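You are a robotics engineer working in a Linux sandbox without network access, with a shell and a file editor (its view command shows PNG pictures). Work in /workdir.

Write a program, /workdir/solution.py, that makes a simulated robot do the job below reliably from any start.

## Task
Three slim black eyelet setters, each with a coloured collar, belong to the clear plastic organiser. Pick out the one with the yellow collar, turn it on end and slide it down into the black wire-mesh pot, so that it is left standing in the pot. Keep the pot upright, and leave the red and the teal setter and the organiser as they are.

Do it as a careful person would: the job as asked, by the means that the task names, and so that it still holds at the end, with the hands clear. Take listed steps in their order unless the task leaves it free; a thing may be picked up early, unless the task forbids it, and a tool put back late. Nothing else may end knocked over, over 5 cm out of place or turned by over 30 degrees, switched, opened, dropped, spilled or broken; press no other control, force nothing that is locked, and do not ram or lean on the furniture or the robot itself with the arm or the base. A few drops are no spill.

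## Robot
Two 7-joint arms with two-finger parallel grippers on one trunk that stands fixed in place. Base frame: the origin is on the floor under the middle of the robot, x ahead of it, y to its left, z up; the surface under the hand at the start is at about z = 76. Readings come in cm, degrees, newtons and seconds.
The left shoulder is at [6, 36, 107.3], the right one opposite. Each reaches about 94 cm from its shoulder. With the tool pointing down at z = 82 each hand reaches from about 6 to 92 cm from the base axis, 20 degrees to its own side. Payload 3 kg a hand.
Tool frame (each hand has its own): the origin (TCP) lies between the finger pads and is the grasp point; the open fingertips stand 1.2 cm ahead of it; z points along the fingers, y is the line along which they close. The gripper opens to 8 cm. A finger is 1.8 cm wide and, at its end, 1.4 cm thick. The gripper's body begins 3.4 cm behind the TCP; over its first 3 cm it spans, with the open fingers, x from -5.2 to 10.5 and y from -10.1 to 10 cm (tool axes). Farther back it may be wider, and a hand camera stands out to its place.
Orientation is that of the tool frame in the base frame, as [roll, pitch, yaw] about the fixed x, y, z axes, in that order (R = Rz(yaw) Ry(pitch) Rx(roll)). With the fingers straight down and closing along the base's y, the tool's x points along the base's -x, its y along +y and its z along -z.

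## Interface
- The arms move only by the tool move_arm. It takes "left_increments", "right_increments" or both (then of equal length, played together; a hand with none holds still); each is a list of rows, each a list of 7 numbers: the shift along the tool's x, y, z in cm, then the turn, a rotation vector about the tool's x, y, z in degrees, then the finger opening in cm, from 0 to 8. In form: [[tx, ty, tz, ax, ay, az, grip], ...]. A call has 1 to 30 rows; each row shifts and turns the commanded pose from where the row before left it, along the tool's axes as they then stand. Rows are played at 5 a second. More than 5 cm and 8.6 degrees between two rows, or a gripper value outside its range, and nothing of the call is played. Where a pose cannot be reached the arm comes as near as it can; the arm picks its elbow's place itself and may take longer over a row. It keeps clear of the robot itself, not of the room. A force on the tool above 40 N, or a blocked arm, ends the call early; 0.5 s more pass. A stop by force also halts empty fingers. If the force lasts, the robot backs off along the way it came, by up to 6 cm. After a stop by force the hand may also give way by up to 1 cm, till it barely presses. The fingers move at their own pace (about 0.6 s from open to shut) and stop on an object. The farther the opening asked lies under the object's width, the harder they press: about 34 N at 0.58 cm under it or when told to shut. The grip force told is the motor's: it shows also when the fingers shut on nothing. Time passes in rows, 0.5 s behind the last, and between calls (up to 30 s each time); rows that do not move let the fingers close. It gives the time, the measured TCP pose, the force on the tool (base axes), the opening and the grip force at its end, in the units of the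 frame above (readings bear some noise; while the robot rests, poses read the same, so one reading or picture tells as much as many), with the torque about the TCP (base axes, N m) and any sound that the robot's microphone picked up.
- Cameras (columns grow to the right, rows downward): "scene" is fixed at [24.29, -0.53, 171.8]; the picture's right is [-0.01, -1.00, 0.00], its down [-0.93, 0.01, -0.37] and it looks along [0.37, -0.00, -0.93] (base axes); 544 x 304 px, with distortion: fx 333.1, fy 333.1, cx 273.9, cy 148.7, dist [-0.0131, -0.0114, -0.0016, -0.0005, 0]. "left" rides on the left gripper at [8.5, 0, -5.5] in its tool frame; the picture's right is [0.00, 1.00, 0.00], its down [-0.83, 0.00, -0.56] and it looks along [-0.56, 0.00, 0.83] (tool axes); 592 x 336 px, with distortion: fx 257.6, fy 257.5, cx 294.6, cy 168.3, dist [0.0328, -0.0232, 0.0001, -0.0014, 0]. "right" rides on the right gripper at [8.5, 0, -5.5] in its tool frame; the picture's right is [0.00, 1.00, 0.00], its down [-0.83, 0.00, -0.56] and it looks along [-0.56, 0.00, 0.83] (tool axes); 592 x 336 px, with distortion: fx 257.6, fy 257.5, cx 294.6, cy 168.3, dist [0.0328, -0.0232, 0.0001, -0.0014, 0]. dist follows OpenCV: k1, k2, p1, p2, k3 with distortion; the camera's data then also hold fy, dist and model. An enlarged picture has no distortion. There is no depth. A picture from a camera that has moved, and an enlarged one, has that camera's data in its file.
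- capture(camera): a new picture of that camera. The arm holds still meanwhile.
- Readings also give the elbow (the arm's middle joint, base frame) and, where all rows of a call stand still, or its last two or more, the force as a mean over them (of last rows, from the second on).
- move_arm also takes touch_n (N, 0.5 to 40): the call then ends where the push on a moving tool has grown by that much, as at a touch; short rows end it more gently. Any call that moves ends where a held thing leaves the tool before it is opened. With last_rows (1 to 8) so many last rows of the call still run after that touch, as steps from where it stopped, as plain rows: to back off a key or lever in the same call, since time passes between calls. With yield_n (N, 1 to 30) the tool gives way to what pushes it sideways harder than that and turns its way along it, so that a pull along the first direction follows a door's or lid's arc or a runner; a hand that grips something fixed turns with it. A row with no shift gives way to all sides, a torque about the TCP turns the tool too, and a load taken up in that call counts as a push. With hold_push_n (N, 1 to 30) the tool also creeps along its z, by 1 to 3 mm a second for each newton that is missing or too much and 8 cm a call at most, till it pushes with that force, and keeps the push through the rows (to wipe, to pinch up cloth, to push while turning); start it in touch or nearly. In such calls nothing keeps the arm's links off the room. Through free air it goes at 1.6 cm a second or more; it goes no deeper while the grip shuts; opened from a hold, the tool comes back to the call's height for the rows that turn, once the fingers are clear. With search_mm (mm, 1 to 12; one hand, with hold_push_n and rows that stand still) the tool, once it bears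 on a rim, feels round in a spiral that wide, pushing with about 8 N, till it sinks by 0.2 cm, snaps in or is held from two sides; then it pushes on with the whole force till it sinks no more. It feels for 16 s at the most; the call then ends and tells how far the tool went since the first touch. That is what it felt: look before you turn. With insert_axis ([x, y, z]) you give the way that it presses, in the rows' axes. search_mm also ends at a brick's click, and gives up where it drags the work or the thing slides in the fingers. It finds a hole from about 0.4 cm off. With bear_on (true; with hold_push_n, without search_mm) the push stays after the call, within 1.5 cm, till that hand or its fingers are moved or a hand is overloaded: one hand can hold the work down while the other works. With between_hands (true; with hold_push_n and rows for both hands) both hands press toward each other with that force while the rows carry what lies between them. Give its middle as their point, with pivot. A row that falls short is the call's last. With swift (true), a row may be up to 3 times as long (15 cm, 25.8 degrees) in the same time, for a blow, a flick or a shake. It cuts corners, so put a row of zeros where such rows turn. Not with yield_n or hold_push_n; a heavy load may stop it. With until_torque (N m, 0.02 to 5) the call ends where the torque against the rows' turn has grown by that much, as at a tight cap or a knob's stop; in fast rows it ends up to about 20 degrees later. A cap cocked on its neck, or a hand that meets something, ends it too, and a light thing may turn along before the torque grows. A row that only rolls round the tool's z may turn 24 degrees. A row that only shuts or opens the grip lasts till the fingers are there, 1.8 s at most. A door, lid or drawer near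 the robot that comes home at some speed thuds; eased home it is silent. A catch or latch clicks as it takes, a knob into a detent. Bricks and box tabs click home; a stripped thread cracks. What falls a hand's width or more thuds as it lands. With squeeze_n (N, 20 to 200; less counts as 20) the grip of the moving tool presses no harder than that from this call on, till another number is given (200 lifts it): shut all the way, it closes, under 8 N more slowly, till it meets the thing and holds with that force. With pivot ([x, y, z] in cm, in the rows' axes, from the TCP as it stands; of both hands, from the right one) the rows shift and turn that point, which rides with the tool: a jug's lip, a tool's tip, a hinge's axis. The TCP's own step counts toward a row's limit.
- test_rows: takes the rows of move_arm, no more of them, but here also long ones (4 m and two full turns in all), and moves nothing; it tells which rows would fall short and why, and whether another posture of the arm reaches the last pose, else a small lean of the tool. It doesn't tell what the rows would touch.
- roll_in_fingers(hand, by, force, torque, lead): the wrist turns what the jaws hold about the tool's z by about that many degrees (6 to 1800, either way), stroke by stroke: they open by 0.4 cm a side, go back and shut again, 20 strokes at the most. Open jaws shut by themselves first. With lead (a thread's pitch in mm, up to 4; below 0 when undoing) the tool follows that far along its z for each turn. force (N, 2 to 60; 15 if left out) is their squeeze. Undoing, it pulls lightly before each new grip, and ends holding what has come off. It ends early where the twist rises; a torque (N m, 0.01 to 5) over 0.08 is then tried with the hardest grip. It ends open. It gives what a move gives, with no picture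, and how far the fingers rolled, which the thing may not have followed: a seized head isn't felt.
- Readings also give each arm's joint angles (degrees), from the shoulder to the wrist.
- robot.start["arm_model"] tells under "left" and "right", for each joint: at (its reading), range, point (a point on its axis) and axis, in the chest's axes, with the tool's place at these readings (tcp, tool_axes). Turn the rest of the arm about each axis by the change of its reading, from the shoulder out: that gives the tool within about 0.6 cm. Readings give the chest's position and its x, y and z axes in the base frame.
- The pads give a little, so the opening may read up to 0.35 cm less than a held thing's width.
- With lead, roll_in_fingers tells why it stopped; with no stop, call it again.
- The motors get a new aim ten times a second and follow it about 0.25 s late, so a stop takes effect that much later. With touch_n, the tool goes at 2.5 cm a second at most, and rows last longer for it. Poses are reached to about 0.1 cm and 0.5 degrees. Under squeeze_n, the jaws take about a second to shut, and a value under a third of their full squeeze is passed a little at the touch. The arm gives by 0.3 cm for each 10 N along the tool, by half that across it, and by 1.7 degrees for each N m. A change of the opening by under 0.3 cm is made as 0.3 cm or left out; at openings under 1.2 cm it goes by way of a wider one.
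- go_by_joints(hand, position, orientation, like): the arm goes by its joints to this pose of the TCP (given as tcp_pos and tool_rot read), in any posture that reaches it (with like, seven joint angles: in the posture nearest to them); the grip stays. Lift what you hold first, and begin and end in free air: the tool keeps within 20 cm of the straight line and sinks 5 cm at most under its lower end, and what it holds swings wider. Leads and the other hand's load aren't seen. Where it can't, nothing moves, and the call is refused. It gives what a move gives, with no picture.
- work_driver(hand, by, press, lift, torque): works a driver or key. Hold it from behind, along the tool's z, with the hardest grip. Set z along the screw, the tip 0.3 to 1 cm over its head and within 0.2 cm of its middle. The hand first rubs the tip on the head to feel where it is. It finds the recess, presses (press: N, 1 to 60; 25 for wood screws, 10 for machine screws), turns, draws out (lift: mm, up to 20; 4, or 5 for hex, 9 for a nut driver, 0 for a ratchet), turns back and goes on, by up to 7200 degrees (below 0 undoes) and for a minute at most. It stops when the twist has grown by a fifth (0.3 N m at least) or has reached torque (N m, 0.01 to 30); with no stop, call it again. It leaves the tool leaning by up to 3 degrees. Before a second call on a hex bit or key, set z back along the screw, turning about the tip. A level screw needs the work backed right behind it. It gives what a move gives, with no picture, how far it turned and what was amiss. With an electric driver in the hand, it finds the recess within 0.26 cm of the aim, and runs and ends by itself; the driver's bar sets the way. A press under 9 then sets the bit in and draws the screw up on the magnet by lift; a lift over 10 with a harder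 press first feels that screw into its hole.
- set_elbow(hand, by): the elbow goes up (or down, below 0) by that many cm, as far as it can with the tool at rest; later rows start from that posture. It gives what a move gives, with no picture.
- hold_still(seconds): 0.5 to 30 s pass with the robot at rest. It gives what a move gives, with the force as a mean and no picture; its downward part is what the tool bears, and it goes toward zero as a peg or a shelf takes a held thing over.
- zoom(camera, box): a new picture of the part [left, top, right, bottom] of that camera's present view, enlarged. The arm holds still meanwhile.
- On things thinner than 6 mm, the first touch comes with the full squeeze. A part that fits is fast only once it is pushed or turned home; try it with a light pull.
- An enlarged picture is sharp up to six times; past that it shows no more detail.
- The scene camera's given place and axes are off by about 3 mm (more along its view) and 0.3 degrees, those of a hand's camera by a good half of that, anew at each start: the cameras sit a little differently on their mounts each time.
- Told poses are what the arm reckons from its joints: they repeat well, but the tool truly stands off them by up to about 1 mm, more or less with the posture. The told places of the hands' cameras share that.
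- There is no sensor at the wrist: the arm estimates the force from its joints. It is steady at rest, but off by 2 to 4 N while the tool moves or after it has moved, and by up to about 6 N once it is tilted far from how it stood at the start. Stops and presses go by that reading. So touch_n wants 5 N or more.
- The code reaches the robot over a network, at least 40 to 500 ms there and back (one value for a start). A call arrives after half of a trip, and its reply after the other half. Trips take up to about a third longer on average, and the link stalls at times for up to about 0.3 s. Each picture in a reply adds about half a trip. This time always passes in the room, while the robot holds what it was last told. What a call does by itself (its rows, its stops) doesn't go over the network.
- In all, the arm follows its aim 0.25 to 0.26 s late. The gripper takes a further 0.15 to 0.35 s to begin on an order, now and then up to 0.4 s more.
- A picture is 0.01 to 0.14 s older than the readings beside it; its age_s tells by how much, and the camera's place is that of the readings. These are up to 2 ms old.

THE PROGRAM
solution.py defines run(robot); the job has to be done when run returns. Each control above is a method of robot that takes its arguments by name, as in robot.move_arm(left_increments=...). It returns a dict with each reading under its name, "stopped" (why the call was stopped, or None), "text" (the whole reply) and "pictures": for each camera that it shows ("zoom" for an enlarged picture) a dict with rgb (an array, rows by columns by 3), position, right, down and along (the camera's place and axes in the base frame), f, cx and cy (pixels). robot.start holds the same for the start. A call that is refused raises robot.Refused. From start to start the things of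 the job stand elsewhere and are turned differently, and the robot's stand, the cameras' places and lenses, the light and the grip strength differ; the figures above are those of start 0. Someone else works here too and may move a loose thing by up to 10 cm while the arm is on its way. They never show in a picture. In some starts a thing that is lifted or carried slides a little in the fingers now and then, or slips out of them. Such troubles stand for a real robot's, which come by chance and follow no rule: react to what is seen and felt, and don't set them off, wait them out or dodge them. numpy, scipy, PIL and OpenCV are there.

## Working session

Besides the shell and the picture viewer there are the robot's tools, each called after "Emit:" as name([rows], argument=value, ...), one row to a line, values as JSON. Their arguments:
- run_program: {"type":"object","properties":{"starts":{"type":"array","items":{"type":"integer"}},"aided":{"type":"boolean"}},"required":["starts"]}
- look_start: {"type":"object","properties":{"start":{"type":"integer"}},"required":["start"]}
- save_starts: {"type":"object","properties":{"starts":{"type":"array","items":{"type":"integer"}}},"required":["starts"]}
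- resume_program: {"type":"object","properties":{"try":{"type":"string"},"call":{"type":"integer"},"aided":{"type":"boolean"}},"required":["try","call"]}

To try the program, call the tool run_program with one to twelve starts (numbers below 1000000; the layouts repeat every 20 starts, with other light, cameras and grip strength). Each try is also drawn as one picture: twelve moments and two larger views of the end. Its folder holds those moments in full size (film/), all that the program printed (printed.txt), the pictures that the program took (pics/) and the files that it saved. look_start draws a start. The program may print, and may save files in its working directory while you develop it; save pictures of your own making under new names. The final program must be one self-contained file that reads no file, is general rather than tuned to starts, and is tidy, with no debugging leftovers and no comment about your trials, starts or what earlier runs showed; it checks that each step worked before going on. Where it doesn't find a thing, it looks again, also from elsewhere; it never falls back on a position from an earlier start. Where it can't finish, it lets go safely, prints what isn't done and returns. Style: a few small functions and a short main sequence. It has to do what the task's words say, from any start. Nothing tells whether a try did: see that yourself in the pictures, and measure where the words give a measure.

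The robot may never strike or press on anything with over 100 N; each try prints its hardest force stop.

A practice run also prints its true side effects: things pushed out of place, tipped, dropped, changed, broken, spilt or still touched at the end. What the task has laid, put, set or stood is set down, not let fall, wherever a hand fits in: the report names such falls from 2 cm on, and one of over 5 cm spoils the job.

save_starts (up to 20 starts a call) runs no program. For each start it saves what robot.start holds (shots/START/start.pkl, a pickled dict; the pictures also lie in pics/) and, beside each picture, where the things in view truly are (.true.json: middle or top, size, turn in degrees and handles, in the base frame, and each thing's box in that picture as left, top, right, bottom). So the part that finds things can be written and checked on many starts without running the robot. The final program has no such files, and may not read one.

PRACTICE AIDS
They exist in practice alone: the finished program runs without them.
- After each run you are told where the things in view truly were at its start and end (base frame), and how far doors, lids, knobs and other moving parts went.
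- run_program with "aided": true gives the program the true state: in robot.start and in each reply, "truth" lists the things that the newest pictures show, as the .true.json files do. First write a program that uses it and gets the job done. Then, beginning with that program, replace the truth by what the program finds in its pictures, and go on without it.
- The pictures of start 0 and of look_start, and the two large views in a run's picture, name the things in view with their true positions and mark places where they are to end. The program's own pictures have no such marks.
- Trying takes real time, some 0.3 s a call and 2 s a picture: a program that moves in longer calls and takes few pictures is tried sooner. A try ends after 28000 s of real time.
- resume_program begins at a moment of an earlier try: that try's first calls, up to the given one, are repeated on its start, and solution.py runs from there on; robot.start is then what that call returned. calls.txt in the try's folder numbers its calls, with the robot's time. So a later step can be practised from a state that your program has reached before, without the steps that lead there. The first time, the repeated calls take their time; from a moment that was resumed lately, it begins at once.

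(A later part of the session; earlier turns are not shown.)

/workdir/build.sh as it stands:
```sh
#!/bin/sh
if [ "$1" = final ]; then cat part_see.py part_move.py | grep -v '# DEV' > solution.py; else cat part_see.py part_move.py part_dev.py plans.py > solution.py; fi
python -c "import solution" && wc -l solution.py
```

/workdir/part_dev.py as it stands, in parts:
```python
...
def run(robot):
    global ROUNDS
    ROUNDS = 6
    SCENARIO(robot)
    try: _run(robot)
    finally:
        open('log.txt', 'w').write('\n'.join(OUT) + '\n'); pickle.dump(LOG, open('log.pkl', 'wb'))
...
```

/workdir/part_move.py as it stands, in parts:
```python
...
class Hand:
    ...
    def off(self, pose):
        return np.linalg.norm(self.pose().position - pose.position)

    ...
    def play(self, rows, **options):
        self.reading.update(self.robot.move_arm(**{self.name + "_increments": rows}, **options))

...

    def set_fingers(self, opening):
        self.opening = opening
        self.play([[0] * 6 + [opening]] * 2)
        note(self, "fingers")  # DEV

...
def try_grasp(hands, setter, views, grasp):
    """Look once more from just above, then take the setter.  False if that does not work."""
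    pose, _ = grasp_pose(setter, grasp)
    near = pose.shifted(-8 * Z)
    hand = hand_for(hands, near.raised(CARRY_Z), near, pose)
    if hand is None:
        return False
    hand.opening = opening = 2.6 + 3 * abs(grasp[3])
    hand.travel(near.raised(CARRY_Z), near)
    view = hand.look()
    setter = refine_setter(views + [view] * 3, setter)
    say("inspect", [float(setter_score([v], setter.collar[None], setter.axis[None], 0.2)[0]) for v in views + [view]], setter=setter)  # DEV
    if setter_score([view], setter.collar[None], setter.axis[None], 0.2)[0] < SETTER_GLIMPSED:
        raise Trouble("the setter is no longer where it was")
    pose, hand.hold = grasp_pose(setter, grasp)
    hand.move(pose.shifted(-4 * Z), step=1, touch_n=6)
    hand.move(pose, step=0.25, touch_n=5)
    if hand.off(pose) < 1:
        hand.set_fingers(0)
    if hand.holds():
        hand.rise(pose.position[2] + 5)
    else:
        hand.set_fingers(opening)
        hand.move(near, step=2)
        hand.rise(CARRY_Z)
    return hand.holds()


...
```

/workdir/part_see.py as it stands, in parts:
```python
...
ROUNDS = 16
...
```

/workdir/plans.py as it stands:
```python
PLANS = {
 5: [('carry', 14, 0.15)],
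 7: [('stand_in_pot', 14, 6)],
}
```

Emit:
run_program(starts=[5,7,20,21,22,23,24,26], aided=true)

```text
start 5: the program ran to its end; ended at 297 s after 156 calls; force stops 0; side effects: none; picture: runs/013_start5/film.png
truly, at the start (base frame, cm): yellow eyelet setter middle [81.5, 11.2, 84.0], turned -90.0 degrees; tool pot middle [52.8, -1.1, 80.9], turned 13.0 degrees; setting mat middle [68.0, -18.5, 76.1], turned -89.0 degrees; gem jar lid middle [62.9, 20.3, 78.2], turned -90.0 degrees; purple gem jar middle [64.2, 20.3, 78.2], turned -90.0 degrees; torn envelope middle [64.7, 26.0, 78.2], turned -90.0 degrees; topaz gem jar middle [66.2, 20.3, 78.2], turned -90.0 degrees; amber gem jar middle [68.2, 20.3, 78.2], turned -90.0 degrees; green button middle [64.9, 28.2, 77.4], turned -70.0 degrees; maroon button middle [66.0, 28.1, 77.4], turned -70.0 degrees; brad box middle [65.0, 26.2, 76.7], turned -90.0 degrees; mauve gem jar middle [70.2, 20.3, 78.2], turned -90.0 degrees; teal setter grip middle [80.5, 21.5, 83.3], slid to -0.0 (shut 0.0, open 4.0); rose gem jar middle [72.2, 20.3, 78.2], turned -90.0 degrees; red eyelet setter middle [82.4, 25.8, 84.2], turned -90.0 degrees; bead organiser middle [70.1, 15.0, 78.7], turned -90.0 degrees
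truly, at the end (base frame, cm): yellow eyelet setter middle [54.5, -1.2, 81.0], turned -149.0 degrees; tool pot middle [52.8, -1.1, 80.9], turned 13.0 degrees; torn envelope middle [64.6, 26.0, 78.2], turned -90.0 degrees; maroon button middle [65.9, 28.2, 77.4], turned -70.0 degrees; black eyelet middle [68.4, -38.4, 77.0], turned -90.0 degrees; brad box middle [64.8, 26.2, 76.7], turned -90.0 degrees; gem jar lid middle [62.8, 20.4, 78.2], turned -90.0 degrees; eyelet dish middle [70.0, -38.0, 77.2], turned -90.0 degrees; purple gem jar middle [64.1, 20.3, 78.2], turned -90.0 degrees; nickel eyelet middle [70.3, -36.8, 77.0], turned -90.0 degrees; brass eyelet middle [70.7, -39.5, 77.0], turned -90.0 degrees; copper eyelet middle [71.7, -37.8, 77.0], turned -90.0 degrees; topaz gem jar middle [66.1, 20.3, 78.2], turned -90.0 degrees; bead scale tare button middle [61.4, -66.5, 77.9], slid to -0.0 (shut 0.0, open 0.2); letter charm middle [63.2, 16.7, 76.3], turned -91.0 degrees; amber gem jar middle [68.1, 20.3, 78.2], turned -90.0 degrees
truly, parts that move: teal setter grip slides from 0 (shut) to 40 (open) mm: -0 at the start, -0 to -0 on the way, -0 at the end; yellow setter grip slides from 0 (shut) to 40 (open) mm: -0 at the start, -0 to -0 on the way, -0 at the end; organiser lid turns from 0 (shut) to 144 (open) degrees: 144.1 at the start, 144.1 to 145 on the way, 145 at the end; red setter grip slides from 0 (shut) to 40 (open) mm: -0 at the start, -0 to -0 on the way, -0 at the end; bead scale tare button slides from 0 (shut) to 2 (open) mm: -0 at the start, -0 to -0 on the way, -0 at the end
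Looking afresh: forced drop
Done.

start 7: the program ran to its end; ended at 393 s after 242 calls; force stops 0; side effects: tool pot was pushed out of place; picture: runs/013_start7/film.png
truly, at the start (base frame, cm): yellow eyelet setter middle [81.5, 1.2, 84.0], turned -90.0 degrees; tool pot middle [49.5, -12.0, 80.9], turned 61.0 degrees; torn envelope middle [64.7, 16.0, 78.2], turned -90.0 degrees; gem jar lid middle [62.9, 10.3, 78.2], turned -90.0 degrees; green button middle [64.9, 18.2, 77.4], turned -70.0 degrees; maroon button middle [66.0, 18.2, 77.4], turned -70.0 degrees; purple gem jar middle [64.2, 10.3, 78.2], turned -90.0 degrees; black button middle [67.1, 18.2, 77.3], turned -70.0 degrees; brad box middle [64.9, 16.2, 76.7], turned -90.0 degrees; topaz gem jar middle [66.2, 10.3, 78.2], turned -90.0 degrees; amber gem jar middle [68.2, 10.3, 78.2], turned -90.0 degrees; mauve gem jar middle [70.2, 10.3, 78.2], turned -90.0 degrees; letter charm middle [63.3, 6.6, 76.3], turned -90.0 degrees; seed bead bag middle [73.4, 16.2, 78.8], turned -90.0 degrees; rose gem jar middle [72.2, 10.3, 78.2], turned -90.0 degrees; leaf charm packet middle [72.5, 16.1, 76.8], turned -90.0 degrees
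truly, at the end (base frame, cm): yellow eyelet setter middle [48.3, -17.3, 81.0], turned -92.0 degrees; tool pot middle [46.4, -17.4, 80.9], turned 64.0 degrees; yellow setter grip middle [49.3, -17.2, 85.4], slid to -0.0 (shut 0.0, open 4.0); press lever middle [75.1, 54.0, 90.2], turned to -48.0 degrees (shut -48.0, open 1.0); setting mat middle [68.0, -28.5, 76.1], turned -88.0 degrees; eyelet dish middle [70.0, -48.0, 77.2], turned -90.0 degrees; torn envelope middle [64.7, 16.0, 78.2], turned -90.0 degrees
truly, parts that move: press lever turns from -48 (shut) to 1 (open) degrees: -48 at the start, -48 to -48 on the way, -48 at the end; yellow setter grip slides from 0 (shut) to 40 (open) mm: -0 at the start, -0 to 0.1 on the way, -0 at the end; organiser lid turns from 0 (shut) to 144 (open) degrees: 144.1 at the start, 144.1 to 144.2 on the way, 144.2 at the end; teal setter grip slides from 0 (shut) to 40 (open) mm: -0 at the start, -0 to -0 on the way, -0 at the end; red setter grip slides from 0 (shut) to 40 (open) mm: -0 at the start, -0 to -0 on the way, -0 at the end
Looking afresh: forced drop
Looking afresh: the fingers could not get at the setter
Looking afresh: the setter is no longer where it was
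Done.

start 20: the program ran to its end; ended at 103 s after 65 calls; force stops 0; side effects: none; picture: runs/013_start20/film.png
truly, at the start (base frame, cm): yellow eyelet setter middle [81.5, 6.2, 84.0], turned -90.0 degrees; tool pot middle [51.1, -4.7, 80.9], turned -84.0 degrees; torn envelope middle [64.7, 21.0, 78.2], turned -90.0 degrees; green button middle [64.9, 23.2, 77.4], turned -70.0 degrees; maroon button middle [66.0, 23.1, 77.4], turned -70.0 degrees; gem jar lid middle [62.9, 15.3, 78.2], turned -90.0 degrees; black button middle [67.1, 23.1, 77.3], turned -70.0 degrees; purple gem jar middle [64.2, 15.3, 78.2], turned -90.0 degrees; brad box middle [65.0, 21.2, 76.7], turned -90.0 degrees; topaz gem jar middle [66.2, 15.3, 78.2], turned -90.0 degrees; amber gem jar middle [68.2, 15.3, 78.2], turned -90.0 degrees; mauve gem jar middle [70.2, 15.3, 78.2], turned -90.0 degrees; seed bead bag middle [73.4, 21.2, 78.8], turned -90.0 degrees; letter charm middle [63.3, 11.6, 76.3], turned -90.0 degrees; leaf charm packet middle [72.5, 21.1, 76.8], turned -90.0 degrees; rose gem jar middle [72.2, 15.3, 78.2], turned -90.0 degrees
truly, at the end (base frame, cm): yellow eyelet setter middle [53.0, -4.6, 81.0], turned 179.0 degrees; tool pot middle [51.1, -4.7, 80.9], turned -84.0 degrees; black eyelet middle [68.4, -43.4, 77.0], turned -90.0 degrees; torn envelope middle [64.7, 21.0, 78.2], turned -90.0 degrees; eyelet dish middle [70.0, -43.0, 77.2], turned -90.0 degrees; nickel eyelet middle [70.3, -41.8, 77.0], turned -90.0 degrees; maroon button middle [66.0, 23.1, 77.4], turned -70.0 degrees; brad box middle [64.9, 21.2, 76.7], turned -90.0 degrees; copper eyelet middle [71.7, -42.8, 77.0], turned -90.0 degrees; yellow setter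 grip middle [54.0, -4.5, 85.4], slid to -0.0 (shut 0.0, open 4.0); gem jar lid middle [62.9, 15.3, 78.2], turned -90.0 degrees; setting mat middle [68.0, -23.5, 76.1], turned -89.0 degrees; purple gem jar middle [64.2, 15.3, 78.2], turned -90.0 degrees
truly, parts that move: press lever turns from -48 (shut) to 1 (open) degrees: -48 at the start, -48 to -48 on the way, -48 at the end; yellow setter grip slides from 0 (shut) to 40 (open) mm: -0 at the start, -0 to 0.1 on the way, -0 at the end; organiser lid turns from 0 (shut) to 144 (open) degrees: 144.1 at the start, 144.1 to 144.3 on the way, 144.3 at the end; teal setter grip slides from 0 (shut) to 40 (open) mm: -0 at the start, -0 to -0 on the way, -0 at the end; red setter grip slides from 0 (shut) to 40 (open) mm: -0 at the start, -0 to -0 on the way, -0 at the end
Done.

start 21: the program ran to its end; ended at 438 s after 253 calls; force stops 0; side effects: none; picture: runs/013_start21/film.png
truly, at the start (base frame, cm): yellow eyelet setter middle [86.5, 1.2, 84.0], turned -90.0 degrees; tool pot middle [54.0, -27.4, 80.9], turned -34.0 degrees; torn envelope middle [69.7, 16.0, 78.2], turned -90.0 degrees; gem jar lid middle [67.9, 10.3, 78.2], turned -90.0 degrees; green button middle [69.9, 18.2, 77.4], turned -70.0 degrees; purple gem jar middle [69.2, 10.3, 78.2], turned -90.0 degrees; maroon button middle [71.0, 18.1, 77.4], turned -70.0 degrees; black button middle [72.1, 18.1, 77.3], turned -70.0 degrees; brad box middle [69.9, 16.2, 76.7], turned -90.0 degrees; topaz gem jar middle [71.2, 10.3, 78.2], turned -90.0 degrees; amber gem jar middle [73.2, 10.3, 78.2], turned -90.0 degrees; mauve gem jar middle [75.2, 10.3, 78.2], turned -90.0 degrees; letter charm middle [68.3, 6.6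, 76.3], turned -90.0 degrees; seed bead bag middle [78.4, 16.2, 78.8], turned -90.0 degrees; setting mat middle [73.0, -28.5, 76.1], turned -89.0 degrees; rose gem jar middle [77.2, 10.3, 78.2], turned -90.0 degrees
truly, at the end (base frame, cm): yellow eyelet setter middle [56.0, -27.3, 81.0], turned 3.0 degrees; tool pot middle [54.0, -27.4, 80.9], turned -34.0 degrees; yellow setter grip middle [56.9, -27.3, 85.4], slid to -0.0 (shut 0.0, open 4.0)
truly, parts that move: yellow setter grip slides from 0 (shut) to 40 (open) mm: -0 at the start, -0 to 0.2 on the way, -0 at the end; organiser lid turns from 0 (shut) to 144 (open) degrees: 144.1 at the start, 144.1 to 144.3 on the way, 144.3 at the end; teal setter grip slides from 0 (shut) to 40 (open) mm: -0 at the start, -0 to -0 on the way, -0 at the end; red setter grip slides from 0 (shut) to 40 (open) mm: -0 at the start, -0 to -0 on the way, -0 at the end
Looking afresh: the setter slipped out of the fingers
Looking afresh: the setter slipped out of the fingers
Looking afresh: the setter is no longer where it was
Looking afresh: the setter slipped out of the fingers
Looking afresh: the setter slipped out of the fingers
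Not done: the yellow setter was not seen standing in the pot.

start 22: the program ran to its end; ended at 100 s after 65 calls; force stops 0; side effects: none; picture: runs/013_start22/film.png
truly, at the start (base frame, cm): yellow eyelet setter middle [81.5, 6.2, 84.0], turned -90.0 degrees; tool pot middle [42.5, -3.0, 80.9], turned 17.0 degrees; torn envelope middle [64.7, 21.0, 78.2], turned -90.0 degrees; gem jar lid middle [62.9, 15.3, 78.2], turned -90.0 degrees; purple gem jar middle [64.2, 15.3, 78.2], turned -90.0 degrees; green button middle [64.9, 23.2, 77.4], turned -70.0 degrees; maroon button middle [66.0, 23.1, 77.4], turned -70.0 degrees; topaz gem jar middle [66.2, 15.3, 78.2], turned -90.0 degrees; black button middle [67.1, 23.1, 77.3], turned -70.0 degrees; brad box middle [65.0, 21.2, 76.7], turned -90.0 degrees; amber gem jar middle [68.2, 15.3, 78.2], turned -90.0 degrees; mauve gem jar middle [70.2, 15.3, 78.2], turned -90.0 degrees; teal setter grip middle [80.5, 16.5, 83.3], slid to -0.0 (shut 0.0, open 4.0); red eyelet setter middle [82.4, 20.8, 84.2], turned -90.0 degrees; seed bead bag middle [73.4, 21.2, 78.8], turned -90.0 degrees; rose gem jar middle [72.2, 15.3, 78.2], turned -90.0 degrees
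truly, at the end (base frame, cm): yellow eyelet setter middle [44.3, -3.1, 81.0], turned 180.0 degrees; tool pot middle [42.5, -3.0, 80.9], turned 17.0 degrees; black eyelet middle [68.4, -43.4, 77.0], turned -90.0 degrees; torn envelope middle [64.7, 21.0, 78.2], turned -90.0 degrees; eyelet dish middle [70.0, -43.0, 77.2], turned -90.0 degrees; yellow setter grip middle [45.3, -3.1, 85.4], slid to -0.0 (shut 0.0, open 4.0); brad box middle [64.9, 21.2, 76.7], turned -90.0 degrees; gem jar lid middle [62.9, 15.3, 78.2], turned -90.0 degrees; setting mat middle [68.0, -23.5, 76.1], turned -89.0 degrees; purple gem jar middle [64.2, 15.3, 78.2], turned -90.0 degrees
truly, parts that move: teal setter grip slides from 0 (shut) to 40 (open) mm: -0 at the start, -0 to -0 on the way, -0 at the end; press lever turns from -48 (shut) to 1 (open) degrees: -48 at the start, -48 to -48 on the way, -48 at the end; yellow setter grip slides from 0 (shut) to 40 (open) mm: -0 at the start, -0 to -0 on the way, -0 at the end; organiser lid turns from 0 (shut) to 144 (open) degrees: 144.1 at the start, 144.1 to 144.2 on the way, 144.2 at the end; red setter grip slides from 0 (shut) to 40 (open) mm: -0 at the start, -0 to -0 on the way, -0 at the end
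Done.

start 23: the program ran to its end; ended at 180 s after 111 calls; force stops 0; side effects: none; picture: runs/013_start23/film.png
truly, at the start (base frame, cm): yellow eyelet setter middle [81.5, 6.2, 84.0], turned -90.0 degrees; tool pot middle [46.5, -18.4, 80.9], turned 77.0 degrees; teal eyelet setter middle [84.3, 17.3, 85.8], turned 99.0 degrees; teal setter grip middle [80.5, 16.5, 83.3], slid to -0.0 (shut 0.0, open 4.0); red setter grip middle [86.0, 20.9, 86.8], slid to -0.0 (shut 0.0, open 4.0); yellow setter grip middle [85.2, 6.2, 86.5], slid to -0.0 (shut 0.0, open 4.0); eyelet dish middle [70.0, -43.0, 77.2], turned -90.0 degrees; organiser lid middle [85.1, 9.9, 85.4], turned to 144.1 degrees (shut 0.0, open 144.0); red eyelet setter middle [82.4, 20.8, 84.2], turned -90.0 degrees; setting mat middle [68.0, -23.5, 76.1], turned -89.0 degrees; purple gem jar middle [64.2, 15.3, 78.2], turned -90.0 degrees; topaz gem jar middle [66.2, 15.3, 78.2], turned -90.0 degrees; gem jar lid middle [62.9, 15.3, 78.2], turned -90.0 degrees; amber gem jar middle [68.2, 15.3, 78.2], turned -90.0 degrees; mauve gem jar middle [70.2, 15.3, 78.2], turned -90.0 degrees; rose gem jar middle [72.2, 15.3, 78.2], turned -90.0 degrees
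truly, at the end (base frame, cm): yellow eyelet setter middle [48.2, -18.2, 81.0], turned 91.0 degrees; tool pot middle [46.5, -18.4, 80.9], turned 77.0 degrees; yellow setter grip middle [49.3, -18.1, 85.3], slid to -0.0 (shut 0.0, open 4.0); torn envelope middle [64.7, 21.0, 78.2], turned -90.0 degrees; eyelet dish middle [70.0, -43.0, 77.2], turned -90.0 degrees; brad box middle [64.9, 21.2, 76.7], turned -90.0 degrees; press lever middle [75.1, 59.0, 90.2], turned to -48.0 degrees (shut -48.0, open 1.0); gem jar lid middle [62.9, 15.3, 78.2], turned -90.0 degrees; setting mat middle [68.0, -23.5, 76.1], turned -89.0 degrees; purple gem jar middle [64.2, 15.3, 78.2], turned -90.0 degrees
truly, parts that move: teal setter grip slides from 0 (shut) to 40 (open) mm: -0 at the start, -0 to -0 on the way, -0 at the end; red setter grip slides from 0 (shut) to 40 (open) mm: -0 at the start, -0 to -0 on the way, -0 at the end; yellow setter grip slides from 0 (shut) to 40 (open) mm: -0 at the start, -0 to 0.1 on the way, -0 at the end; organiser lid turns from 0 (shut) to 144 (open) degrees: 144.1 at the start, 144.1 to 144.4 on the way, 144.4 at the end; press lever turns from -48 (shut) to 1 (open) degrees: -48 at the start, -48 to -48 on the way, -48 at the end
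Looking afresh: the setter slipped out of the fingers
Done.

start 24: the program ran to its end; ended at 81 s after 61 calls; force stops 0; side effects: none; picture: runs/013_start24/film.png
truly, at the start (base frame, cm): yellow eyelet setter middle [76.5, 1.2, 84.0], turned -90.0 degrees; tool pot middle [42.3, -23.0, 80.9], turned 80.0 degrees; torn envelope middle [59.7, 16.0, 78.2], turned -90.0 degrees; gem jar lid middle [57.9, 10.3, 78.2], turned -90.0 degrees; purple gem jar middle [59.2, 10.3, 78.2], turned -90.0 degrees; green button middle [59.9, 18.2, 77.4], turned -70.0 degrees; topaz gem jar middle [61.2, 10.3, 78.2], turned -90.0 degrees; maroon button middle [61.0, 18.1, 77.4], turned -70.0 degrees; brad box middle [59.9, 16.2, 76.7], turned -90.0 degrees; amber gem jar middle [63.2, 10.3, 78.2], turned -90.0 degrees; mauve gem jar middle [65.2, 10.3, 78.2], turned -90.0 degrees; teal setter grip middle [75.5, 11.5, 83.3], slid to -0.0 (shut 0.0, open 4.0); red eyelet setter middle [77.4, 15.8, 84.2], turned -90.0 degrees; letter charm middle [58.3, 6.6, 76.3], turned -90.0 degrees; teal eyelet setter middle [79.3, 12.3, 85.8], turned 99.0 degrees; rose gem jar middle [67.2, 10.3, 78.2], turned -90.0 degrees
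truly, at the end (base frame, cm): yellow eyelet setter middle [44.2, -22.9, 81.0], turned -145.0 degrees; tool pot middle [42.2, -23.0, 80.9], turned 80.0 degrees; yellow setter grip middle [45.1, -22.8, 85.4], slid to -0.0 (shut 0.0, open 4.0); press lever middle [70.1, 54.0, 90.2], turned to -48.0 degrees (shut -48.0, open 1.0); eyelet dish middle [65.0, -48.0, 77.2], turned -90.0 degrees; setting mat middle [63.0, -28.5, 76.1], turned -89.0 degrees; torn envelope middle [59.7, 16.0, 78.2], turned -90.0 degrees; brad box middle [59.9, 16.2, 76.7], turned -90.0 degrees; embossing press middle [67.7, 54.0, 79.2], turned -90.0 degrees; gem jar lid middle [57.9, 10.3, 78.2], turned -90.0 degrees
truly, parts that move: teal setter grip slides from 0 (shut) to 40 (open) mm: -0 at the start, -0 to -0 on the way, -0 at the end; press lever turns from -48 (shut) to 1 (open) degrees: -48 at the start, -48 to -48 on the way, -48 at the end; yellow setter grip slides from 0 (shut) to 40 (open) mm: -0 at the start, -0 to 0.2 on the way, -0 at the end; organiser lid turns from 0 (shut) to 144 (open) degrees: 144.1 at the start, 144.1 to 144.2 on the way, 144.2 at the end; red setter grip slides from 0 (shut) to 40 (open) mm: -0 at the start, -0 to -0 on the way, -0 at the end
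Looking afresh: the setter slipped out of the fingers
Done.

start 26: the program ran to its end; ended at 99 s after 65 calls; force stops 0; side effects: none; picture: runs/013_start26/film.png
truly, at the start (base frame, cm): yellow eyelet setter middle [76.5, 6.2, 84.0], turned -90.0 degrees; tool pot middle [49.9, -3.5, 80.9], turned 158.0 degrees; gem jar lid middle [57.9, 15.3, 78.2], turned -90.0 degrees; torn envelope middle [59.7, 21.0, 78.2], turned -90.0 degrees; purple gem jar middle [59.2, 15.3, 78.2], turned -90.0 degrees; setting mat middle [63.0, -23.5, 76.1], turned -88.0 degrees; topaz gem jar middle [61.2, 15.3, 78.2], turned -90.0 degrees; green button middle [59.9, 23.2, 77.4], turned -70.0 degrees; maroon button middle [61.0, 23.2, 77.4], turned -70.0 degrees; brad box middle [59.9, 21.2, 76.7], turned -90.0 degrees; amber gem jar middle [63.2, 15.3, 78.2], turned -90.0 degrees; letter charm middle [58.3, 11.6, 76.3], turned -90.0 degrees; mauve gem jar middle [65.2, 15.3, 78.2], turned -90.0 degrees; ribbon slide middle [60.7, 9.8, 76.3], turned -90.0 degrees; eyelet pot lid middle [59.9, -1.1, 78.8], turned -90.0 degrees; tan leather blank middle [78.5, -17.5, 76.1], turned -77.0 degrees
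truly, at the end (base frame, cm): yellow eyelet setter middle [51.7, -3.2, 81.0], turned 180.0 degrees; tool pot middle [49.9, -3.5, 80.9], turned 158.0 degrees; eyelet dish middle [65.0, -43.0, 77.2], turned -90.0 degrees; nickel eyelet middle [65.3, -41.8, 77.0], turned -90.0 degrees; green button middle [59.9, 23.2, 77.4], turned -70.0 degrees; torn envelope middle [59.7, 21.0, 78.2], turned -90.0 degrees; maroon button middle [61.0, 23.2, 77.4], turned -70.0 degrees; copper eyelet middle [66.7, -42.8, 77.0], turned -90.0 degrees; brad box middle [59.9, 21.2, 76.7], turned -90.0 degrees; setting mat middle [63.0, -23.5, 76.1], turned -88.0 degrees; gem jar lid middle [57.9, 15.3, 78.2], turned -90.0 degrees; purple gem jar middle [59.2, 15.3, 78.2], turned -90.0 degrees; topaz gem jar middle [61.2, 15.3, 78.2], turned -90.0 degrees; amber gem jar middle [63.2, 15.3, 78.2], turned -90.0 degrees; yellow setter grip middle [52.7, -3.1, 85.4], slid to -0.0 (shut 0.0, open 4.0); seed bead bag middle [68.4, 21.2, 78.8], turned -90.0 degrees
truly, parts that move: yellow setter grip slides from 0 (shut) to 40 (open) mm: -0 at the start, -0 to -0 on the way, -0 at the end; press lever turns from -48 (shut) to 1 (open) degrees: -48 at the start, -48 to -48 on the way, -48 at the end; teal setter grip slides from 0 (shut) to 40 (open) mm: -0 at the start, -0 to -0 on the way, -0 at the end; organiser lid turns from 0 (shut) to 144 (open) degrees: 144.1 at the start, 144.1 to 144.2 on the way, 144.2 at the end; red setter grip slides from 0 (shut) to 40 (open) mm: -0 at the start, -0 to -0 on the way, -0 at the end
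Done.
```

```bash
cd /workdir && cat > lg.sh <<'E'
#!/bin/sh
# lg.sh run from to [pattern to drop]
sed -E 's/ org .*(STOP|SOUND)/ \1/; s/ org .*//; s/, /,/g; s/eyelet|: the//g; s/,80.9\] [-0-9.]+\/0/]/; s/\.0([],/])/\1/g' runs/$1/log.txt | awk -v a=$2 -v b=$3 '{t=substr($0,1,5)+0; if(t>0)T=t; if(T>=a&&T<=b)print}' | grep -vE "${4:-zzzz}" | cut -c1-175
E
chmod +x lg.sh; ./lg.sh 013_start7 150 330 'look|setter\?|w 8|w 7.9'
```

```text
      close [0.49,0.44,0.29] mid [55.2,-8.6,77.3] ax [0.52,-0.85,0.08] score 0.41 ERR ax -0.01 lat 0.66
      clear 2
      grasp [11.1,-0.3,0.14,0.6,-1]
180.7 r move [59.6,-15.8,95.1] err 0.13 0.3 w 4.39 yell[55.4,-8.5,76.7] -47/90 tool[49.5,-12.1]
181.9 r move [59.7,-15.9,86.2] err 0.05 0.2 w 4.39 yell[55.4,-8.5,76.7] -47/90 tool[49.5,-12.1]
      inspect [0.28,0.34,0.3,0.3] mid [55.4,-8.4,76.7] ax [0.56,-0.83,0] score 0.30 ERR ax -0.04 lat 0.06
185.7 r move [59.9,-14.8,81.2] err 0.06 0.4 w 4.39 yell[55.4,-8.5,76.7] -47/90 tool[49.5,-12.1]
189.6 r move [59.2,-14,77.9] err 0.55 0.2 w 4.37 yell[55.4,-8.5,76.7] -47/90 tool[49.5,-12.1] STOP stopped in row 16 (right hand) force on the tool changed by as much as was a
191.1 r fingers [59.4,-14.1,78.4] w 0.0 yell[53,-10.4,76.7] 64/90 tool[46.4,-17.4]
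192.9 r fingers [59.4,-14.1,78.4] w 4.4 yell[53.6,-9.1,76.7] 66/90 tool[46.4,-17.4]
194.6 r move [59.4,-15.8,85.7] err 0.55 0.5 w 4.4 yell[53.6,-9.1,76.7] 66/90 tool[46.4,-17.4]
196.2 r move [59.4,-15.8,95] err 0.03 0.2 w 4.4 yell[53.6,-9.1,76.7] 66/90 tool[46.4,-17.4]
      grasp [11.1,-0.3,0.14,0.6,-1]
197.3 r move [59.7,-15.8,95] err 0.06 0.1 w 4.4 yell[53.6,-9.1,76.7] 66/90 tool[46.4,-17.4]
198.5 r move [59.7,-16,86.2] err 0.09 0.1 w 4.4 yell[53.6,-9.1,76.7] 66/90 tool[46.4,-17.4]
      inspect [0.39,0.27,0.23,0.02] mid [55.7,-8.4,76.7] ax [0.63,-0.78,0] score 0.16 ERR ax 0.80 lat 2.09
      TROUBLE the setter is no longer where it was
202.1 r move [59.6,-16,100] err 0.16 0.1 w 4.4 yell[53.6,-9.1,76.7] 66/90 tool[46.4,-17.4]
      pot?  pot [46.3,-17.5] score 0.83 ERR 0.18
      verify [] [] pot [46.6,-17.5] score 0.77 ERR 0.24
      close [0.05,0.15,0.28] mid [67.6,18.1,80.8] ax [-0.38,0.21,0.9] score 0.16 ERR ax 4.04 lat 30.61
      close [0.38,0.49,0.46] mid [53.6,-9.1,76.7] ax [0.91,-0.42,0] score 0.44 ERR ax -0.01 lat 0.05
      clear 4
      grasp [11.1,0,0.28,0.3,-1]
257.2 r move [59.2,-14.2,94.9] err 0.08 0.5 w 3.47 yell[53.6,-9.1,76.7] 66/90 tool[46.4,-17.4]
258.6 r move [59.1,-14.2,85] err 0.05 0.3 w 3.47 yell[53.6,-9.1,76.7] 66/90 tool[46.4,-17.4]
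      inspect [0.36,0.46,0.44,0.36] mid [53.5,-9,76.7] ax [0.91,-0.42,0] score 0.39 ERR ax -0.13 lat 0.03
261.9 r move [59.2,-13,81.3] err 0.07 0.3 w 3.47 yell[53.6,-9.1,76.7] 66/90 tool[46.4,-17.4]
265.8 r move [59.4,-12.1,78] err 0.68 0.5 w 3.47 yell[53.6,-9.1,76.7] 66/90 tool[46.4,-17.4] STOP stopped in row 16 (right hand) force on the tool changed by as much as was as
267.4 r fingers [59.3,-12.1,78.1] w 1.1 yell[53,-10.9,76.7] 84/91 tool[46.4,-17.4]
268.7 r move [59.3,-12.1,82.2] err 0.14 0.5 w 1.1 yell[53.1,-10.9,80.9] 84/90 tool[46.4,-17.4]
270.7 r move [59.3,-12.1,95] err 0.05 0.0 w 1.1 yell[53,-10.9,93.7] 83/90 tool[46.4,-17.4]
274.0 r move [46,1.4,94.7] err 0.06 0.4 w 1.1 yell[45.9,7.8,93.3] 4/91 tool[46.4,-17.4]
275.4 r move [46.1,1.4,79.8] err 0.11 0.2 w 1.1 yell[46.1,7.9,78.4] 4/91 tool[46.4,-17.4]
279.2 r fingers [46.1,1.5,78.2] w 3.01 yell[46.3,8,76.7] 91/90 tool[46.4,-17.4]
280.3 r move [46.1,1.4,82.1] err 0.09 0.1 w 3.01 yell[46.3,8,76.7] 91/90 tool[46.4,-17.4]
282.7 r move [46,1.5,100.1] err 0.16 0.4 w 3.01 yell[46.3,8,76.7] 91/90 tool[46.4,-17.4]
      pot?  pot [46.3,-17.6] score 0.83 ERR 0.22
      verify [] [] pot [46.6,-17.5] score 0.76 ERR 0.23
      close [0.05,0.14,0.31] mid [67.6,18.1,80.8] ax [-0.38,0.21,0.9] score 0.17 ERR ax -2.23 lat 23.86
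      close [0.79,0.76,0.7] mid [46.3,8.1,76.7] ax [-0,-1,0] score 0.75 ERR ax -0.07 lat 0.03
      clear 478
      grasp [5,0,0,0,1]
```

```bash
cd /workdir && ./lg.sh 013_start21 40 440 'look|setter\?|w 8|w 7.9|pot\?|verify|clear' | sed -E 's/ tool\[[^]]*\]//'
```

```text
 41.1 l move [84.6,1.1,88.4] err 0.08 0.3 w 2.62 yell[86.5,1.2,84] -90/57
 45.3 l move [86.5,1.1,84.8] err 0.07 0.2 w 2.62 yell[86.5,1.2,84] -90/57
 46.9 l fingers [86.5,1.1,84.7] w 0.88 yell[86.5,1.2,84] -90/57
 48.2 l move [86.5,1.1,89.6] err 0.08 0.1 w 0.88 yell[86.5,1.1,88.9] -90/57
 49.8 l move [80.4,1,89.7] err 0.12 0.4 w 0.88 yell[80.7,1.4,89.1] -180/84
 52.2 l move [50,5.2,95.7] err 0.10 0.4 w 0.88 yell[50.3,5.5,95.1] -179/84
 54.5 l move [50,5.2,95.7] err 0.06 0.2 w 0.92 yell[50,5.1,95] 178/45
 57.1 r move [46.2,-7.1,98] err 0.21 0.3 w 4.39 yell[50,5,95.1] 178/45
 58.6 r move [41.9,-5.3,102.4] err 0.12 0.6 w 4.39 yell[50,5,95] 178/45
      held [4.73,0.59,1.45,-0.22] mid [49.8,4.8,95.2] ax [-0,-0.71,0.71] score 1.99 ERR ax 0.32 lat 0.17
 60.7 r move [49.9,-2.7,102.8] err 0.10 0.4 w 4.39 yell[50,5,95.1] 178/45
 63.2 r move [49.7,0.2,99.9] err 0.15 0.3 w 4.39 yell[50,5,95] 178/45
 64.9 r fingers [49.7,0.2,99.9] w 1.29 yell[50,5,95] 178/45
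 66.5 l fingers [50,5.1,95.7] w 4.01 yell[50,5,95] 178/45
 68.0 l move [50,13.9,106.8] err 0.07 0.0 w 4.01 yell[50.1,5,95] 178/45
 70.2 r move [49.8,0.1,101.9] err 0.14 0.4 w 1.29 yell[50,0.1,95.1] 178/0
 71.9 r move [53.2,-15.8,100.8] err 12.13 2.4 w 0.0 yell[56.6,-19.1,76.7] -152/90 STOP stopped in row 5 (right hand) held thing left the tool; the commanded pos
      TROUBLE the setter slipped out of the fingers
 75.7 l move [39.9,40,106] err 0.11 0.3 w 4.01 yell[56.6,-19.1,76.7] -152/90
      close [0.54,0.61,0.56] mid [56.6,-19.2,76.7] ax [0.46,-0.89,0] score 0.57 ERR ax 0.03 lat 0.05
      grasp [1.5,-0.3,0,0,1]
110.7 r move [54.1,-14.2,95] err 0.11 0.4 w 2.62 yell[56.6,-19.1,76.7] -152/90
112.1 r move [54,-14.2,85] err 0.08 0.5 w 2.62 yell[56.6,-19.1,76.7] -152/90
      inspect [0.35,0.39,0.48,0.27] mid [56.8,-19,76.7] ax [0.53,-0.85,0] score 0.34 ERR ax -0.00 lat 0.19
116.1 r move [54.4,-15.4,81.2] err 0.05 0.2 w 2.62 yell[56.6,-19.1,76.7] -152/90
120.5 r move [55.1,-16.3,77.4] err 0.05 0.1 w 2.62 yell[56.6,-19.1,76.7] -152/90 STOP stopped in row 16 (right hand) force on the tool changed by as much as was
122.2 r fingers [55.1,-16.3,77.4] w 1.26 yell[56.8,-19,76.7] -148/90
123.7 r move [55,-16.4,82.4] err 0.08 0.1 w 0.0 yell[57,-18.2,76.7] -145/90 STOP stopped in row 3 (right hand) held thing left the tool; the commanded pose is n
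      TROUBLE the setter slipped out of the fingers
126.2 r move [55,-16.3,100] err 0.07 0.1 w 0.0 yell[57,-18.2,76.7] -145/90
      close [0.51,0.58,0.65] mid [57,-18.3,76.7] ax [0.56,-0.83,0] score 0.58 ERR ax 0.04 lat 0.07
      grasp [1.5,-0.3,0,0,1]
162.7 r move [53.9,-13.7,95] err 0.04 0.3 w 2.58 yell[57,-18.2,76.7] -145/90
164.9 r move [53.9,-13.6,85.1] err 0.07 0.1 w 2.58 yell[57,-18.2,76.7] -145/90
      inspect [0.53,0.57,0.57,0.27] mid [57,-18.3,76.7] ax [0.56,-0.83,0] score 0.41 ERR ax 0.11 lat 0.06
168.9 r move [54.6,-14.7,81.2] err 0.06 0.2 w 2.58 yell[58.9,-9,76.7] -177/90
172.8 r move [55.3,-15.8,77.4] err 0.06 0.3 w 2.58 yell[58.9,-9,76.7] -177/90
174.4 r fingers [55.3,-15.8,77.4] w 0.0 yell[58.9,-9,76.7] -177/90
175.9 r fingers [55.3,-15.8,77.4] w 2.58 yell[58.9,-9,76.7] -177/90
177.5 r move [53.8,-13.6,85] err 0.11 0.4 w 2.58 yell[58.9,-9,76.7] -177/90
179.4 r move [53.8,-13.7,95] err 0.09 0.1 w 2.58 yell[58.9,-9,76.7] -177/90
      grasp [1.5,0.3,-0.14,0,-1]
185.8 r move [54.8,-13.1,95] err 0.10 0.3 w 2.58 yell[58.9,-9,76.7] -177/90
187.2 r move [54.9,-13,85] err 0.07 0.5 w 2.58 yell[58.9,-9,76.7] -177/90
      inspect [0.51,0.58,0.66,0] mid [57,-18.3,76.7] ax [0.56,-0.83,0] score 0.29 ERR ax 6.60 lat 6.78
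      TROUBLE the setter is no longer where it was
190.7 r move [54.8,-12.9,99.9] err 0.10 0.0 w 2.58 yell[58.9,-9,76.7] -177/90
      close [0.78,0.87,0.69] mid [58.7,-9,77] ax [0.08,-1,-0.03] score 0.78 ERR ax 0.01 lat 0.36
      grasp [5,0,0.14,0,1]
232.7 r move [57.6,-9.7,95] err 0.10 0.2 w 2.62 yell[58.9,-9,76.7] -177/90
234.0 r move [57.6,-9.6,85.7] err 0.11 0.3 w 2.62 yell[58.9,-9,76.7] -177/90
      inspect [0.65,0.83,0.65,0.63] mid [58.9,-9,76.7] ax [0.06,-1,0] score 0.67 ERR ax -0.01 lat 0.01
238.0 r move [58.3,-9.4,81.2] err 0.14 0.4 w 2.62 yell[58.9,-9,76.7] -177/90
242.3 r move [58.8,-9.4,77.6] err 0.21 0.3 w 2.62 yell[58.9,-9,76.7] -177/90 STOP stopped in row 16 (right hand) force on the tool changed by as much as was ask
243.8 r fingers [58.8,-9.4,77.6] w 0.88 yell[58.9,-8.9,76.7] -177/90
245.2 r move [58.8,-9.4,82.4] err 0.02 0.1 w 0.88 yell[58.9,-9,81.4] -177/90
246.6 r move [58.8,-9.4,89.3] err 5.67 0.2 w 0.0 yell[59.7,-9.1,76.7] -176/90 STOP stopped in row 4 (right hand) held thing left the tool; the commanded pose is
      TROUBLE the setter slipped out of the fingers
248.8 r move [58.8,-9.5,100] err 0.07 0.1 w 0.0 yell[59.7,-9.1,76.7] -176/90
      close [0.64,0.88,0.75] mid [59.7,-9,76.7] ax [0.06,-1,0] score 0.75 ERR ax -0.06 lat 0.03
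      grasp [5,0,0.14,0,1]
288.1 r move [58.5,-9.4,95] err 0.03 0.1 w 2.58 yell[59.7,-9.1,76.7] -176/90
289.5 r move [58.5,-9.5,85.2] err 0.08 0.1 w 2.58 yell[59.7,-9.1,76.7] -176/90
      inspect [0.75,0.72,0.59,0.66] mid [59.7,-9.2,76.7] ax [0.06,-1,0] score 0.67 ERR ax 0.07 lat 0.05
293.0 r move [59,-9.5,81.4] err 0.11 0.2 w 2.58 yell[59.7,-9.1,76.7] -176/90
297.3 r move [59.6,-9.6,77.6] err 0.22 0.4 w 2.58 yell[59.7,-9.1,76.7] -176/90 STOP stopped in row 17 (right hand) force on the tool changed by as much as was a
299.0 r fingers [59.6,-9.5,77.6] w 0.88 yell[59.8,-9,76.7] -177/90
300.4 r move [59.6,-9.5,82.3] err 0.08 0.0 w 0.88 yell[59.7,-9.1,81.4] -177/90
302.6 r move [59.6,-9.5,95] err 0.07 0.1 w 0.88 yell[59.7,-9.1,94.2] -177/90
307.1 r move [52.8,-0.8,95.6] err 4.59 52.1 w 0.0 yell[50.7,4.1,76.7] -63/90 STOP stopped in row 20 (right hand) held thing left the tool; the commanded pose is
      TROUBLE the setter slipped out of the fingers
308.4 r move [52.8,-0.8,100] err 0.01 0.1 w 0.0 yell[49.4,6.7,76.7] 117/90
      close [0.01,0.14,0.34] mid [73,17.7,79.7] ax [-0.45,0.23,0.87] score 0.16 ERR ax -5.37 lat 25.65
      close [0.02,0.09,0.48] mid [72.4,16.2,80.2] ax [-0.49,-0.29,0.83] score 0.19 ERR ax -10.99 lat 22.58
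      close [0.44,0.56,0.72] mid [49.3,6.7,76.7] ax [0.89,0.45,0] score 0.57 ERR ax -0.10 lat 0.01
      grasp [5,0,0,0,1]
379.4 l move [49.6,6.8,95] err 0.08 0.4 w 2.62 yell[49.4,6.7,76.7] 117/90
380.8 l move [49.6,6.8,85.4] err 0.03 0.4 w 2.62 yell[49.4,6.7,76.7] 117/90
      inspect [0.43,0.54,0.7,0.59] mid [49.4,6.7,76.7] ax [0.9,0.44,0] score 0.57 ERR ax -0.04 lat 0.02
384.3 l move [49.7,6.8,81.3] err 0.09 0.2 w 2.62 yell[49.4,6.7,76.7] 117/90
388.2 l move [49.7,6.9,77.5] err 0.13 0.4 w 2.62 yell[49.4,6.7,76.7] 117/90
390.5 l fingers [49.6,6.9,77.5] w 0.88 yell[49.3,6.7,76.7] 117/90
391.9 l move [49.7,6.9,82.3] err 0.08 0.5 w 0.88 yell[49.3,6.7,81.5] 117/90
394.0 l move [49.6,6.9,95] err 0.12 0.1 w 0.88 yell[49.2,6.7,94.2] 117/90
398.6 l move [50,5.1,95.9] err 0.17 0.1 w 0.88 yell[50,4.8,95.1] 0/45
401.2 r move [45.9,-7,98] err 0.10 0.2 w 4.35 yell[50,4.8,95.1] 0/45
403.5 r move [42.1,-5.2,102.5] err 0.16 0.2 w 4.35 yell[50,4.8,95.1] 0/45
      held [4.77,0.82,1.57,-0.1] mid [49.9,4.6,95.2] ax [-0,-0.71,0.71] score 1.96 ERR ax 0.23 lat 0.12
405.5 r move [49.9,-2.8,102.6] err 0.11 0.4 w 4.35 yell[50,4.8,95.1] 0/45
407.8 r move [49.9,0,99.9] err 0.04 0.4 w 4.35 yell[50,4.8,95.1] 0/45
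409.9 r fingers [49.9,-0,99.9] w 1.29 yell[50,4.8,95.1] 0/45
411.4 l fingers [50,5.1,95.9] w 3.98 yell[50,4.8,95] 0/45
413.0 l move [50,15.1,105.8] err 0.10 0.3 w 3.98 yell[50,4.8,95] 0/45
415.1 r move [49.8,-0.1,101.9] err 0.11 0.2 w 1.29 yell[49.9,-0.1,95.1] 0/1
418.3 r move [55.7,-27.5,100.3] err 0.16 0.2 w 1.29 yell[55.1,-27.5,93.6] 1/6
      held [11.07,-0.03,0.02,-0.17] mid [54.9,-27.7,93.9] ax [0.12,0,0.99] score 1.22 ERR ax 0.33 lat 0.25
      over  pot [54,-27.4] score 0.83 ERR 0.05
424.9 r move [55.7,-27.4,89.3] err 0.16 0.2 w 1.29 yell[55.2,-27.4,82.5] 1/5
      around  pot [54.1,-27.6] score 0.66 ERR 0.24
428.3 r move [55.7,-27.3,87.8] err 2.47 0.3 w 1.29 yell[55.2,-27.3,81.1] 0/5 STOP stopped in row 10 (right hand) force on the tool changed by as much as was ask
429.9 r fingers [55.7,-27.3,87.8] w 2.58 yell[56,-27.3,81] 3/12
432.0 r move [55.7,-27.3,100] err 0.01 0.1 w 2.58 yell[56,-27.3,81] 3/12
435.8 l move [40,40,106] err 0.07 0.4 w 3.98 yell[56,-27.3,81] 3/12
437.7 r move [40,-40,106] err 0.06 0.4 w 2.58 yell[56,-27.3,81] 3/12
```

```bash
cd /workdir && ./lg.sh 013_start7 70 150 'look|setter\?|w 8|w 7.9' | head -40; cat t8.py
```

```text
 70.6 r move [46,8.3,101.8] err 0.07 0.5 w 1.29 yell[45.9,8.4,94.9] 179/0 tool[49.5,-12]
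 75.3 r FORCED [51,-12,100.2] w 0.0 yell[55.4,-8.5,76.7] -47/90 tool[49.5,-12.1]
      TROUBLE forced drop
 78.9 l move [40,40,106.1] err 0.07 0.3 w 4.01 yell[55.4,-8.5,76.7] -47/90 tool[49.5,-12.1]
      pot?  pot [49.3,-12.2] score 0.72 ERR 0.21
      verify [] [] pot [49.8,-11.9] score 0.56 ERR 0.37
      close [0.49,0.46,0.28] mid [55.1,-8.6,77.4] ax [0.52,-0.85,0.07] score 0.41 ERR ax -0.01 lat 0.74
      clear 1
      grasp [11.1,-0.3,0.28,0.6,-1]
121.3 r move [59.4,-16.9,94.9] err 0.11 0.2 w 4.39 yell[55.4,-8.5,76.7] -47/90 tool[49.5,-12.1]
122.6 r move [59.3,-16.9,86.1] err 0.09 0.4 w 4.39 yell[55.4,-8.5,76.7] -47/90 tool[49.5,-12.1]
      inspect [0.26,0.33,0.29,0.29] mid [55.3,-8.4,76.7] ax [0.56,-0.83,0] score 0.29 ERR ax -0.12 lat 0.02
126.8 r move [59.6,-15.4,81] err 0.08 0.4 w 4.39 yell[55.4,-8.5,76.7] -47/90 tool[49.5,-12.1]
130.2 r move [59,-14.4,78.4] err 1.11 0.2 w 4.37 yell[55.4,-8.5,76.7] -47/90 tool[49.5,-12.1] STOP stopped in row 13 (right hand) force on the tool changed by as much as was a
131.2 r fingers [59,-14.4,78.4] w 4.37 yell[55.4,-8.5,76.7] -47/90 tool[49.5,-12.1]
132.9 r move [59.4,-17,86] err 0.08 0.5 w 4.39 yell[55.4,-8.5,76.7] -47/90 tool[49.5,-12.1]
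134.5 r move [59.4,-17,95] err 0.06 0.1 w 4.39 yell[55.4,-8.5,76.7] -47/90 tool[49.5,-12.1]
      TROUBLE the fingers could not get at the setter
135.8 r move [59.4,-17,100] err 0.03 0.1 w 4.39 yell[55.4,-8.5,76.7] -47/90 tool[49.5,-12.1]
      pot?  pot [49.3,-12.2] score 0.73 ERR 0.18
      verify [] [] pot [49.1,-12.1] score 0.48 ERR 0.45
import numpy as np, itertools
import solution as S
from solution import *
def gp(setter,distance,lean,roll,twist,flip):
    axis=Rotation.from_rotvec(twist*Z).apply(setter.axis)
    angle=flip*np.pi/2-lean
    hold=np.array([distance,0.7*np.sin(angle),angle,0])
    across=Rotation.from_rotvec(roll*axis).apply(flip*np.cross(Z,axis))
    return holding_pose(point_on(setter,distance)-distance*axis,-axis,across,hold)
def clear(pose,pot,m):
    points=np.vstack([shifted(pose,GRIPPER-b*Z)[0] for b in (0,3,6,9,12)])-pot.foot
    beside=np.hypot(points[:,0],points[:,1])>POT_RADIUS+m
    return np.all(points[:,2]>np.where(beside,0.3,POT_HEIGHT+0.5))
pot=Pot(np.array([50,0,76.]),1); rng=np.random.default_rng(0)
cases=[]
while len(cases)<150:
    mid=pot.foot+[*rng.uniform(-14,14,2),0.7]; a=rng.uniform(0,6.28); ax=np.array([np.cos(a),np.sin(a),0])
    d=np.min(np.linalg.norm((mid+np.linspace(-6.25,6.25,26)[:,None]*ax-pot.foot)[:,:2],axis=1))
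    if 4.6<d<9: cases.append((Setter(mid-(6.25-COLLAR_AT)*ax,ax,1),d))
sets={'no twist':list(itertools.product((5,1.8,10.8),(0,-.3,.65),(0,),(0,),(1,-1))),
 'twist':list(itertools.product((5,1.8,10.8),(0,-.3,.65),(0,),(0,.6,-.6),(1,-1))),
 'twist+ends':list(itertools.product((5,1.3,11.3),(0,-.3,.65),(0,),(0,.6,-.6),(1,-1))),
 'twist+ends2':list(itertools.product((5,1.3,11.3),(0,-.3,.65),(0,),(0,.4,-.4,.75,-.75),(1,-1))),
 }
for k,G in sets.items():
  for m in (0.7,0.3):
    ok=[any(clear(gp(s,*g),pot,m) for g in G) for s,d in cases]
    ok=np.array(ok); d=np.array([c[1] for c in cases])
    print(k,m,ok.mean().round(2),[ (ok[(d>a)&(d<a+1)].mean().round(2)) for a in (4.6,5.6,6.6,7.6)])
```

```bash
cd /workdir && python - <<'E'
s=open('part_move.py').read()
s=s.replace('''    def set_fingers(self, opening):
        self.opening = opening
        self.play([[0] * 6 + [opening]] * 2)
''','''    def set_fingers(self, *openings):
        """Move the fingers through these openings in turn."""
        self.opening = openings[-1]
        self.play([[0] * 6 + [float(opening)] for opening in (*openings, self.opening)])
''')
s=s.replace('''    if hand.off(pose) < 1:
        hand.set_fingers(0)
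''','''    if hand.off(pose) < 1:
        hand.set_fingers(*np.arange(opening - 0.35, 1.3, -0.35), 0)
''')
open('part_move.py','w').write(s)
s=open('part_dev.py').read()
s=s.replace("    global ROUNDS\n    ROUNDS = 6\n","    global ROUNDS\n    ROUNDS = 10\n")
open('part_dev.py','w').write(s)
E
printf "PLANS = {\n 7: [('stand_in_pot', 14, 6)],\n}\n" > plans.py; ./build.sh
```

```text
717 solution.py
```

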